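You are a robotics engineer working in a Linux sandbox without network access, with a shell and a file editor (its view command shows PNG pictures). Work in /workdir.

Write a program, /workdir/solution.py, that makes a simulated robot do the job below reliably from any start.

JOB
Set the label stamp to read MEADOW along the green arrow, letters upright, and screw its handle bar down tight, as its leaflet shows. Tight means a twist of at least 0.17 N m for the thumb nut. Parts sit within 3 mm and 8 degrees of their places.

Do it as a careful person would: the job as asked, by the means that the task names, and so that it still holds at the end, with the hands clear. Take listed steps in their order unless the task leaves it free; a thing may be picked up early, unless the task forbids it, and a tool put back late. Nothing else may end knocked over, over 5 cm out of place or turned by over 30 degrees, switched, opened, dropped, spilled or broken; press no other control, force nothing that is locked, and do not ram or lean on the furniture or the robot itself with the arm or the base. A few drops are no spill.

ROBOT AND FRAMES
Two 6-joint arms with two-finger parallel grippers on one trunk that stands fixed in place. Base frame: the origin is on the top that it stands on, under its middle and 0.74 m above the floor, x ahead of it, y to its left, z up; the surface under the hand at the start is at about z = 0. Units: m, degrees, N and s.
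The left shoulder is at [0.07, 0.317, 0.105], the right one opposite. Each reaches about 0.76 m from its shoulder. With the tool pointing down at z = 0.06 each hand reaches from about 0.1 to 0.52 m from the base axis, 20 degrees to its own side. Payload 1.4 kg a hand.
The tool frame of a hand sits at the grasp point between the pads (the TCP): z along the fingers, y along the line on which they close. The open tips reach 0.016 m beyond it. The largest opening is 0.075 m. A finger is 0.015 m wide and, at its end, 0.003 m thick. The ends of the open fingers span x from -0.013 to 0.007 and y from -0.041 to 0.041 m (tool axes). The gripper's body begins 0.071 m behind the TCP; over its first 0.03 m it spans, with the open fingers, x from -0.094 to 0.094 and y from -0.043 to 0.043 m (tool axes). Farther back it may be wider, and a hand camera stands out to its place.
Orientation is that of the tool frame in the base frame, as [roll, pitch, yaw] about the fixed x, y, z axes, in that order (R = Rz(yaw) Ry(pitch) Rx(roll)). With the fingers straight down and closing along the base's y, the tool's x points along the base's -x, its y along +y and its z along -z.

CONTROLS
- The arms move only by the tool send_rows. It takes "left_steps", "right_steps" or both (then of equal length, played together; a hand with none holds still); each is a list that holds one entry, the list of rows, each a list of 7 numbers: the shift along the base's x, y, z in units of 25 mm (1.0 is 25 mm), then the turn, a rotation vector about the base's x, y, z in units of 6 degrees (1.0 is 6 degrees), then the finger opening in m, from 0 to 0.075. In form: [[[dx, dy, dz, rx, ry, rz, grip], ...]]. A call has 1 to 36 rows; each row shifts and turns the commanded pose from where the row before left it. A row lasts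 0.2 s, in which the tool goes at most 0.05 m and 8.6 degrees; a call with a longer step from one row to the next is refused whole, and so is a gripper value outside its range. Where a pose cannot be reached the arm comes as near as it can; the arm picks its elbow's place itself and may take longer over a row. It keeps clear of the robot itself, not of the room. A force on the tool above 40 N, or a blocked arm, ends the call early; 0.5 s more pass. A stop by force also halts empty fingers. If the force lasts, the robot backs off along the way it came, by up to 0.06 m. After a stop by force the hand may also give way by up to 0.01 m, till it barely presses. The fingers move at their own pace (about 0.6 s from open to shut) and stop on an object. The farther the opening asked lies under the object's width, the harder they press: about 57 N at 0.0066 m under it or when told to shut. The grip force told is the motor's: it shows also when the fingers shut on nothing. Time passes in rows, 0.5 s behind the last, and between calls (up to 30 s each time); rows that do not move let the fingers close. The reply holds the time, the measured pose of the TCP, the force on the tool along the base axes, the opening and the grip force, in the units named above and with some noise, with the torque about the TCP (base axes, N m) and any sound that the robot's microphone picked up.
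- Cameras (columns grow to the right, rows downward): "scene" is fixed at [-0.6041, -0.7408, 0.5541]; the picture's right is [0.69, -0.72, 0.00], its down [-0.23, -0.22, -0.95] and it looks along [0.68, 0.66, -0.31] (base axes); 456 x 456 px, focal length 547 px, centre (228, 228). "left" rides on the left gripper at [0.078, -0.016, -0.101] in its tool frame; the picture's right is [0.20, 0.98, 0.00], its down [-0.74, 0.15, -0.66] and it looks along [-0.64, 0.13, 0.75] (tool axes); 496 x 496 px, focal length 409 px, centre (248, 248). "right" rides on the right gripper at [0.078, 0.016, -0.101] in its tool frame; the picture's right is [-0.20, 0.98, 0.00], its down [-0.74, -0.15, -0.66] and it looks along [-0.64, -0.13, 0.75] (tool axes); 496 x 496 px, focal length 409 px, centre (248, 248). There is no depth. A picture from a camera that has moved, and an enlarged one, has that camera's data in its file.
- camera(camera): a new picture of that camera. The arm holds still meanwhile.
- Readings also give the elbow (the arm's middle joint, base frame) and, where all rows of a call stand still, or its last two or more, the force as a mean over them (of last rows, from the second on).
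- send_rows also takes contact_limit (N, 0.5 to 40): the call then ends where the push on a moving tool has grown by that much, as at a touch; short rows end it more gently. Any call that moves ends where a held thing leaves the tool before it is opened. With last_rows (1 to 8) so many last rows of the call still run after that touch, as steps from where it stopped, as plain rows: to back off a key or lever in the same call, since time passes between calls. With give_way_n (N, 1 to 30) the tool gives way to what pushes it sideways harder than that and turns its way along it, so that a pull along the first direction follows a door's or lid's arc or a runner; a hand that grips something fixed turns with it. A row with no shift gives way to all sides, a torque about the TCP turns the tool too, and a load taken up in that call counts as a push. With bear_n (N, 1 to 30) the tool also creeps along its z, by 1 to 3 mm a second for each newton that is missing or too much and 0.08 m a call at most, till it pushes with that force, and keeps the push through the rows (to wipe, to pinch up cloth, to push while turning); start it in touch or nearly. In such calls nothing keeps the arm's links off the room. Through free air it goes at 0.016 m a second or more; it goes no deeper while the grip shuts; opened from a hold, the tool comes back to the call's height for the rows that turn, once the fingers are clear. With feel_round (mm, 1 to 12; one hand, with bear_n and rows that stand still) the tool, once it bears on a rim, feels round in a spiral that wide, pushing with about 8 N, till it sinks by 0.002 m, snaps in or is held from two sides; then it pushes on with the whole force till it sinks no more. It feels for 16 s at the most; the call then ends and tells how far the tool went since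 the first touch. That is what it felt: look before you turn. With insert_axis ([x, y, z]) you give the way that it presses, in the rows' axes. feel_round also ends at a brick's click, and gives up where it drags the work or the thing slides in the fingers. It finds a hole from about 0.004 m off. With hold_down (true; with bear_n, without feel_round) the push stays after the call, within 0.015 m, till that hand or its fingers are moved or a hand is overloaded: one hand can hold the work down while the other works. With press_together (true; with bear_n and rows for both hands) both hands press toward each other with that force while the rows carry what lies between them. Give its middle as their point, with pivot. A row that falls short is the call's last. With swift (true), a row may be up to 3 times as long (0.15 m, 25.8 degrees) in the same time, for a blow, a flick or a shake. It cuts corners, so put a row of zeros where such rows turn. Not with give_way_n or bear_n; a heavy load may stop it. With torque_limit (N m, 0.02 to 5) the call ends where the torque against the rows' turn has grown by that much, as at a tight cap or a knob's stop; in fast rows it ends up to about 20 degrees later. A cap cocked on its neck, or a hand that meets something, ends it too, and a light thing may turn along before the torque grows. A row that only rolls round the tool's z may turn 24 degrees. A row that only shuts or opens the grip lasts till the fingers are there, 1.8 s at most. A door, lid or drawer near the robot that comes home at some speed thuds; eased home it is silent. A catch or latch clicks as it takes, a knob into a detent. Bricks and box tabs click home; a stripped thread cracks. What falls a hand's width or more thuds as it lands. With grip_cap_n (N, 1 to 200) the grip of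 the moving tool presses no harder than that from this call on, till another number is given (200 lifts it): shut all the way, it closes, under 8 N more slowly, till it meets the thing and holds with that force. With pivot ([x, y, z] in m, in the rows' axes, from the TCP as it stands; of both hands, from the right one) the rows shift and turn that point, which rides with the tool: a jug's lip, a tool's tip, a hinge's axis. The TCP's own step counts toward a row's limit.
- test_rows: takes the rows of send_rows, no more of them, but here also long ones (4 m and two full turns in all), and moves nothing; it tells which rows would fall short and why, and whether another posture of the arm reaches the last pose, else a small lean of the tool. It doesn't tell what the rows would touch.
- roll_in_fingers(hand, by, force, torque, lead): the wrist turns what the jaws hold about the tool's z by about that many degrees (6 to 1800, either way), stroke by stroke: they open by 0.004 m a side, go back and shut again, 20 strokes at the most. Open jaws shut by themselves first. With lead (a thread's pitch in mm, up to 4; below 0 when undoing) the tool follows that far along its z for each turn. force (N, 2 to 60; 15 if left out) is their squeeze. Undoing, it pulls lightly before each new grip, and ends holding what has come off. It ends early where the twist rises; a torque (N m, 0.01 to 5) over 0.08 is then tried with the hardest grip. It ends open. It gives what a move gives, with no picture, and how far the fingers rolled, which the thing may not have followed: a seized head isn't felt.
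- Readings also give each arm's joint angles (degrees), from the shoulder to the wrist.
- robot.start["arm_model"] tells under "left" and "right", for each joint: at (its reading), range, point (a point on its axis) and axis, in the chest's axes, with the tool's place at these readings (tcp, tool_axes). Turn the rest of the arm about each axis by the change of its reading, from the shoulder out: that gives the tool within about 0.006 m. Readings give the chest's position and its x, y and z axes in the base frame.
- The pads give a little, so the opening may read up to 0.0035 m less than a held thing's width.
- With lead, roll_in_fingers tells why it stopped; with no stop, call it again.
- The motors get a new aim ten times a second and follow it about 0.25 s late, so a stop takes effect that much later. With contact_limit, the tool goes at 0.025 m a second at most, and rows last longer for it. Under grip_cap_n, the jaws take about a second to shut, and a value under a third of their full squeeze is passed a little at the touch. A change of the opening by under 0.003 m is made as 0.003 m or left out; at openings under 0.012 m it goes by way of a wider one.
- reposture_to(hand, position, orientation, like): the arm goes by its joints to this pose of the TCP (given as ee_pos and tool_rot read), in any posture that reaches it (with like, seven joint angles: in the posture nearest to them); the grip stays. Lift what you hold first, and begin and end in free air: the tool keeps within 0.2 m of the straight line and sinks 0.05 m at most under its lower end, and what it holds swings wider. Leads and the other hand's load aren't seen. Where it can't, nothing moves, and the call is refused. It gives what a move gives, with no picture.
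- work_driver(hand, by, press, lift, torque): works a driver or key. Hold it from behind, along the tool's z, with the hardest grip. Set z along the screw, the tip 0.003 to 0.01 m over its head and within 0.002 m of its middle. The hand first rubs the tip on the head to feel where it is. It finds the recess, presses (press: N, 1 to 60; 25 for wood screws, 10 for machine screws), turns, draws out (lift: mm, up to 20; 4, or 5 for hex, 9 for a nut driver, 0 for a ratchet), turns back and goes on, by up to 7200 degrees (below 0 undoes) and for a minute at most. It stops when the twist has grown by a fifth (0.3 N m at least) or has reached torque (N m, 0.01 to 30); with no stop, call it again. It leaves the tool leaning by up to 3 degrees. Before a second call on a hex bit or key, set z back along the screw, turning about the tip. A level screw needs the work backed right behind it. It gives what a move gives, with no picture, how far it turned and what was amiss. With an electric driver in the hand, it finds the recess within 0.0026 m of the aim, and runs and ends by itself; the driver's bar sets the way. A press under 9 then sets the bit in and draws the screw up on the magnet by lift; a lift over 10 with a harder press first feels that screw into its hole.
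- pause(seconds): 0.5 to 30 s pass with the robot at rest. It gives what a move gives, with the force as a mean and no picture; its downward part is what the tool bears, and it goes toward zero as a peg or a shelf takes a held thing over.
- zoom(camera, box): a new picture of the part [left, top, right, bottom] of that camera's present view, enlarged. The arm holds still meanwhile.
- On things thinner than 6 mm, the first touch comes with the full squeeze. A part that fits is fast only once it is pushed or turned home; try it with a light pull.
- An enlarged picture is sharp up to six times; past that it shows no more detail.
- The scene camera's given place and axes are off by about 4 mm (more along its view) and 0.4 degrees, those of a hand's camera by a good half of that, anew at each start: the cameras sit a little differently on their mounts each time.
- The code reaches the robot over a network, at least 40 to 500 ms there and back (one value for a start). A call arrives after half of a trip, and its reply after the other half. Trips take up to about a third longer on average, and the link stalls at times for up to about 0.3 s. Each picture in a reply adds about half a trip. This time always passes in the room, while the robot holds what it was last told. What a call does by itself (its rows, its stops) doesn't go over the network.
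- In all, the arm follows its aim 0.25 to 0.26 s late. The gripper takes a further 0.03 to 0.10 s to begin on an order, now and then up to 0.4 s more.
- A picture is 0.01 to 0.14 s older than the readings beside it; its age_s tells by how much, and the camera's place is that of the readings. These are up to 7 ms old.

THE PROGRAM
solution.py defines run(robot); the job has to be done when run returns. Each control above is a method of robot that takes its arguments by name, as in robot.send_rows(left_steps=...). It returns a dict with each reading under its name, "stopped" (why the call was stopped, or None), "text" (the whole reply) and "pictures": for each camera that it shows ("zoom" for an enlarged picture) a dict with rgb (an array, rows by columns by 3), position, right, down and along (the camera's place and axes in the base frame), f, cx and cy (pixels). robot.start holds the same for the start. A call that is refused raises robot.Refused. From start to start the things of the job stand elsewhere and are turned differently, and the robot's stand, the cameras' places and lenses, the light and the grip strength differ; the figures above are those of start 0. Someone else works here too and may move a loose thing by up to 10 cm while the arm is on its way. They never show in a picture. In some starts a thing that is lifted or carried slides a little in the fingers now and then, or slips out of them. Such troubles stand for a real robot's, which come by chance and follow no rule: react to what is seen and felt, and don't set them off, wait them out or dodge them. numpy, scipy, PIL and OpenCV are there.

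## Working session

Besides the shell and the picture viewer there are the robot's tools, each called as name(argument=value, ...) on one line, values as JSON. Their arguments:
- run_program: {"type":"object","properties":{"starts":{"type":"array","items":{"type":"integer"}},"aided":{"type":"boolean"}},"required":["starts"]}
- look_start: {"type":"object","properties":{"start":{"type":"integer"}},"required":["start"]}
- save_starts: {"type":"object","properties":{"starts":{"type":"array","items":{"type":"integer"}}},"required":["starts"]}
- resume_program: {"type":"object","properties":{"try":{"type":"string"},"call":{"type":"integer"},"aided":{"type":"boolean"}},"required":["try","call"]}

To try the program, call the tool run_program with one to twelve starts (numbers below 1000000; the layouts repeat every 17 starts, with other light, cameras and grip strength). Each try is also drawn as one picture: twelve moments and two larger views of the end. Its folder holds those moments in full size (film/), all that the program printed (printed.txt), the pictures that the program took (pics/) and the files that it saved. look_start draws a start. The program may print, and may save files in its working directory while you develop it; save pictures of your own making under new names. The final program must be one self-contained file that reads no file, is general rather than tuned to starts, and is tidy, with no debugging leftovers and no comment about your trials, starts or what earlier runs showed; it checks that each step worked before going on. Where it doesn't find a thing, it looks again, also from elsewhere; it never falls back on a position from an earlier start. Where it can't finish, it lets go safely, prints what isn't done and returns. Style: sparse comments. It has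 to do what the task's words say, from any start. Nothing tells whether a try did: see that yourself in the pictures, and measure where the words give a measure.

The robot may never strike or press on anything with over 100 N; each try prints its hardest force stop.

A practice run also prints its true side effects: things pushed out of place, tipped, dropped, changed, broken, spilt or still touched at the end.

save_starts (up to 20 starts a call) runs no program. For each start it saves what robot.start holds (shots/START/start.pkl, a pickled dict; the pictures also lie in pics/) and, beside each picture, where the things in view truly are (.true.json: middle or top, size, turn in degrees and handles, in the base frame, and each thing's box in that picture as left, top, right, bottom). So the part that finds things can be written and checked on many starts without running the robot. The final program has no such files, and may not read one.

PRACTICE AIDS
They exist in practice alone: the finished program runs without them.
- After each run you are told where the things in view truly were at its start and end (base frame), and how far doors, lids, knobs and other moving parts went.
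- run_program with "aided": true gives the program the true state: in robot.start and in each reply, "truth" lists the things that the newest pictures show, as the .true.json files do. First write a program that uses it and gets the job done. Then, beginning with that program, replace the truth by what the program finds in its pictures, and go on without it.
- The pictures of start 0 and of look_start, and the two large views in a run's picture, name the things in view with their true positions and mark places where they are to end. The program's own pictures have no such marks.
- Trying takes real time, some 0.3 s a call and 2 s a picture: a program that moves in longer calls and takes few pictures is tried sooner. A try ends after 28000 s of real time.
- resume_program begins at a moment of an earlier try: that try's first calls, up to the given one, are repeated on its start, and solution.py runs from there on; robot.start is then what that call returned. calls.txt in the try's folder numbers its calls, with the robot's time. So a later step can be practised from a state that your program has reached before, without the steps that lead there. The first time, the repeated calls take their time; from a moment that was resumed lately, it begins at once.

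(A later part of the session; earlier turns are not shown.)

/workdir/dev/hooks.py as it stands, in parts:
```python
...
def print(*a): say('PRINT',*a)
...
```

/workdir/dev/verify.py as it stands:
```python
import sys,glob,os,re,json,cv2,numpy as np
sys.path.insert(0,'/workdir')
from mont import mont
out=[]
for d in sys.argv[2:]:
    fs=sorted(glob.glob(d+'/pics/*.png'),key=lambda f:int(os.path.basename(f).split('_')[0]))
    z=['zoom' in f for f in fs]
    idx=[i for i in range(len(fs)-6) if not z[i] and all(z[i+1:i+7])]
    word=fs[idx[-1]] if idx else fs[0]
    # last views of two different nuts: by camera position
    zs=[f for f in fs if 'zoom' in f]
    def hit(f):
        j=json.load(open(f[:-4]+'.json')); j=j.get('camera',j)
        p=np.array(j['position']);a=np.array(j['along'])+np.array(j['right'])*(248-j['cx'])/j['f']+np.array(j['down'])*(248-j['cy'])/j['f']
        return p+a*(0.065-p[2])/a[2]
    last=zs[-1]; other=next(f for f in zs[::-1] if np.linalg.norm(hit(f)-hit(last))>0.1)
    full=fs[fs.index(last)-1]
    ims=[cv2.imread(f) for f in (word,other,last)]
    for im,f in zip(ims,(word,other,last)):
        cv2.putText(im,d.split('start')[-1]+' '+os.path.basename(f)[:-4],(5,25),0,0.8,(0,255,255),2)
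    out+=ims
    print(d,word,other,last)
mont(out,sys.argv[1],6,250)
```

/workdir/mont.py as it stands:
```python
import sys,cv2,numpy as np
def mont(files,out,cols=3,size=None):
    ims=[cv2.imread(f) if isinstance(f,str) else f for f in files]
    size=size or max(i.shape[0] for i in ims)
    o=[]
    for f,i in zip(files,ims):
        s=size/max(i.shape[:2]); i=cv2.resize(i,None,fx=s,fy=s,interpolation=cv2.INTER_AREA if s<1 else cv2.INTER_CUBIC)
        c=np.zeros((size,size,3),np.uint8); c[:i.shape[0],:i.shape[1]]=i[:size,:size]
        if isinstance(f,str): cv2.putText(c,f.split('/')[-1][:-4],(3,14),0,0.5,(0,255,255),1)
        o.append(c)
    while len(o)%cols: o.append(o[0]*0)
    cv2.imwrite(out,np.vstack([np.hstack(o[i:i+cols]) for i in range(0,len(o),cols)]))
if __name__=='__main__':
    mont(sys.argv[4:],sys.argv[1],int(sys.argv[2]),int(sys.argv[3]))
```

```bash
cd /workdir && python3 dev/verify.py /tmp/v1.png runs/057_start* >/dev/null; md5sum solution.py; echo drops: $(cat runs/05[4-7]_start*/printed.txt | grep -c "left the tool\|slipped out") in $(grep -l "left the tool\|slipped out" runs/05[4-7]_start*/printed.txt | wc -l) tries; cat runs/05[4-7]_start*/printed.txt | sed 's/letter [A-Z]/letter/; s/nut [12]/nut/; s/row [0-9]*/row/; s/left arm\|right arm/arm/; s/(left hand)\|(right hand)//' | cut -c1-90 | sort | uniq -c; grep -n "open(\|pickle\|truth\|import " solution.py; grep -n "#" solution.py | grep -v "# -----" | cut -c1-160
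```

```text
4063e0369919f19fc74033f1cc19f768  solution.py
drops: 10 in 7 tries
     24 Done: the stamp reads MEADOW and both thumb nuts are tight.
      1 Setback: the arm stopped in row : the force on the tool passed its limit at 40 N (the read
     10 Setback: the arm stopped in row : the held thing left the tool; the commanded pose is now 
      1 Setback: the left hand does not get to its place
     10 Setback: the letter is not where it was
      2 Setback: the thumb nut has moved
      1 Setback: the thumb nut is not where it was
2:import re
3:from collections import Counter
4:from contextlib import suppress
6:import cv2
7:import numpy as np
8:from scipy.spatial import ConvexHull
9:from scipy.spatial.transform import Rotation
121:        self.low[2] = max(self.low[2], -62)  # a straighter elbow no longer holds its aim
331:            # Neighbouring edges err alike, so all of them count as only a few.
378:# A hue is a complex number: red against blue, and green against both; 0 is grey.
382:# Moves that leave a thing looking much the same.
387:# How much smaller a letter is on the front face, and its outlines on the top face with the ink to their left.
629:    # Joint offsets, sag, play and passing errors in degrees; then the base's pose and the hand's turn.
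639:        # How far each joint trails its aim when it moves up and when it moves down.
1041:        if thing.kind == "nut":  # its spin cannot be seen
1045:        noise[3, 3] += (3 * DEG) ** 2 * (thing.kind == "bar")  # its roll is easily misjudged
1063:        if fit.share > 0.95 and fit.count > 90:  # too clear to be a mistake, so the arm is misjudged
1165:# Large things from above: rectangles in mm, painted in turn with how much table, wood and other colours speak for them.
1174:# Small things, in mm: the corners of the coloured part, and points that look like wood where they show beside it.
1707:    # The torque reading at which a nut is left; it includes the wrist's friction.
1779:        for _ in range(2):  # it may be there already, if it slipped out just above
1939:                # A stubborn letter lets others go first; the leaflet sets them three at a time.
```

View /tmp/v1.png

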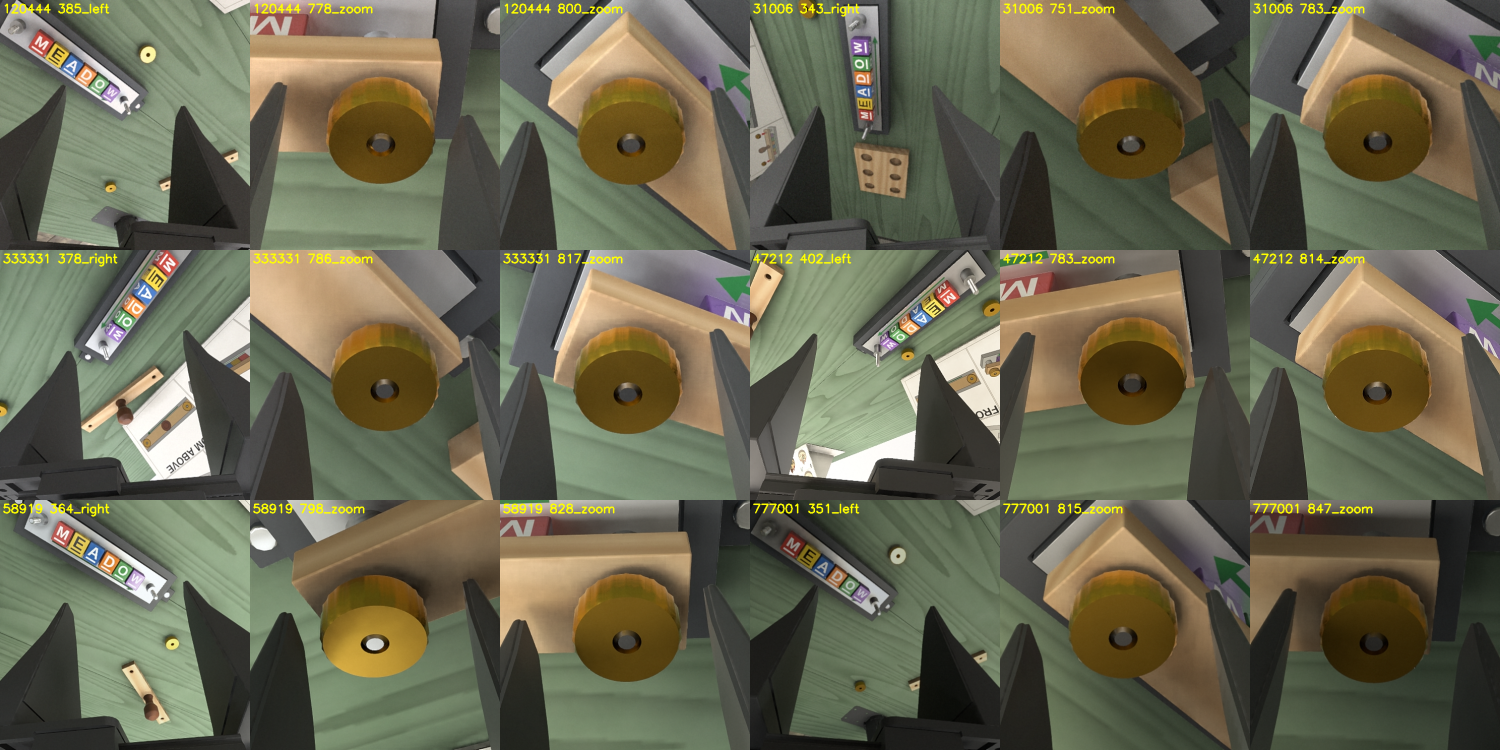

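```bash
cd /workdir && for r in 038 039 040 042 045 046 054 055 056 057; do echo -n "$r:$(cat runs/${r}_start*/printed.txt | grep -c 'left the tool\|slipped out')/$(ls -d runs/${r}_start* | wc -l) "; done; echo; python3 - <<'E'
import glob,numpy as np
def load(d):
    g={}; exec(''.join(open(f).read() for f in sorted(glob.glob(d+'/[0-9]_*.py'))),g); return g
a,b=load('/tmp/src_045'),load('/workdir/src')
for k in a['GRASPS']:
    A,B=a['GRASPS'][k],b['GRASPS'][k]
    print(k,np.abs(A.poses-B.poses).max(),np.abs(A.width-B.width).max(),A.force,B.force)
E
cat src/[0-9]_*.py | md5sum; md5sum solution.py
```

```text
038:2/6 039:1/6 040:0/6 042:1/6 045:0/6 046:0/6 054:1/6 055:3/6 056:5/6 057:1/6 
block 0.0 0.0 30 30
bar 0.0 0.0 45 45
nut 0.0 0.0 30 30
4063e0369919f19fc74033f1cc19f768  -
4063e0369919f19fc74033f1cc19f768  solution.py
```

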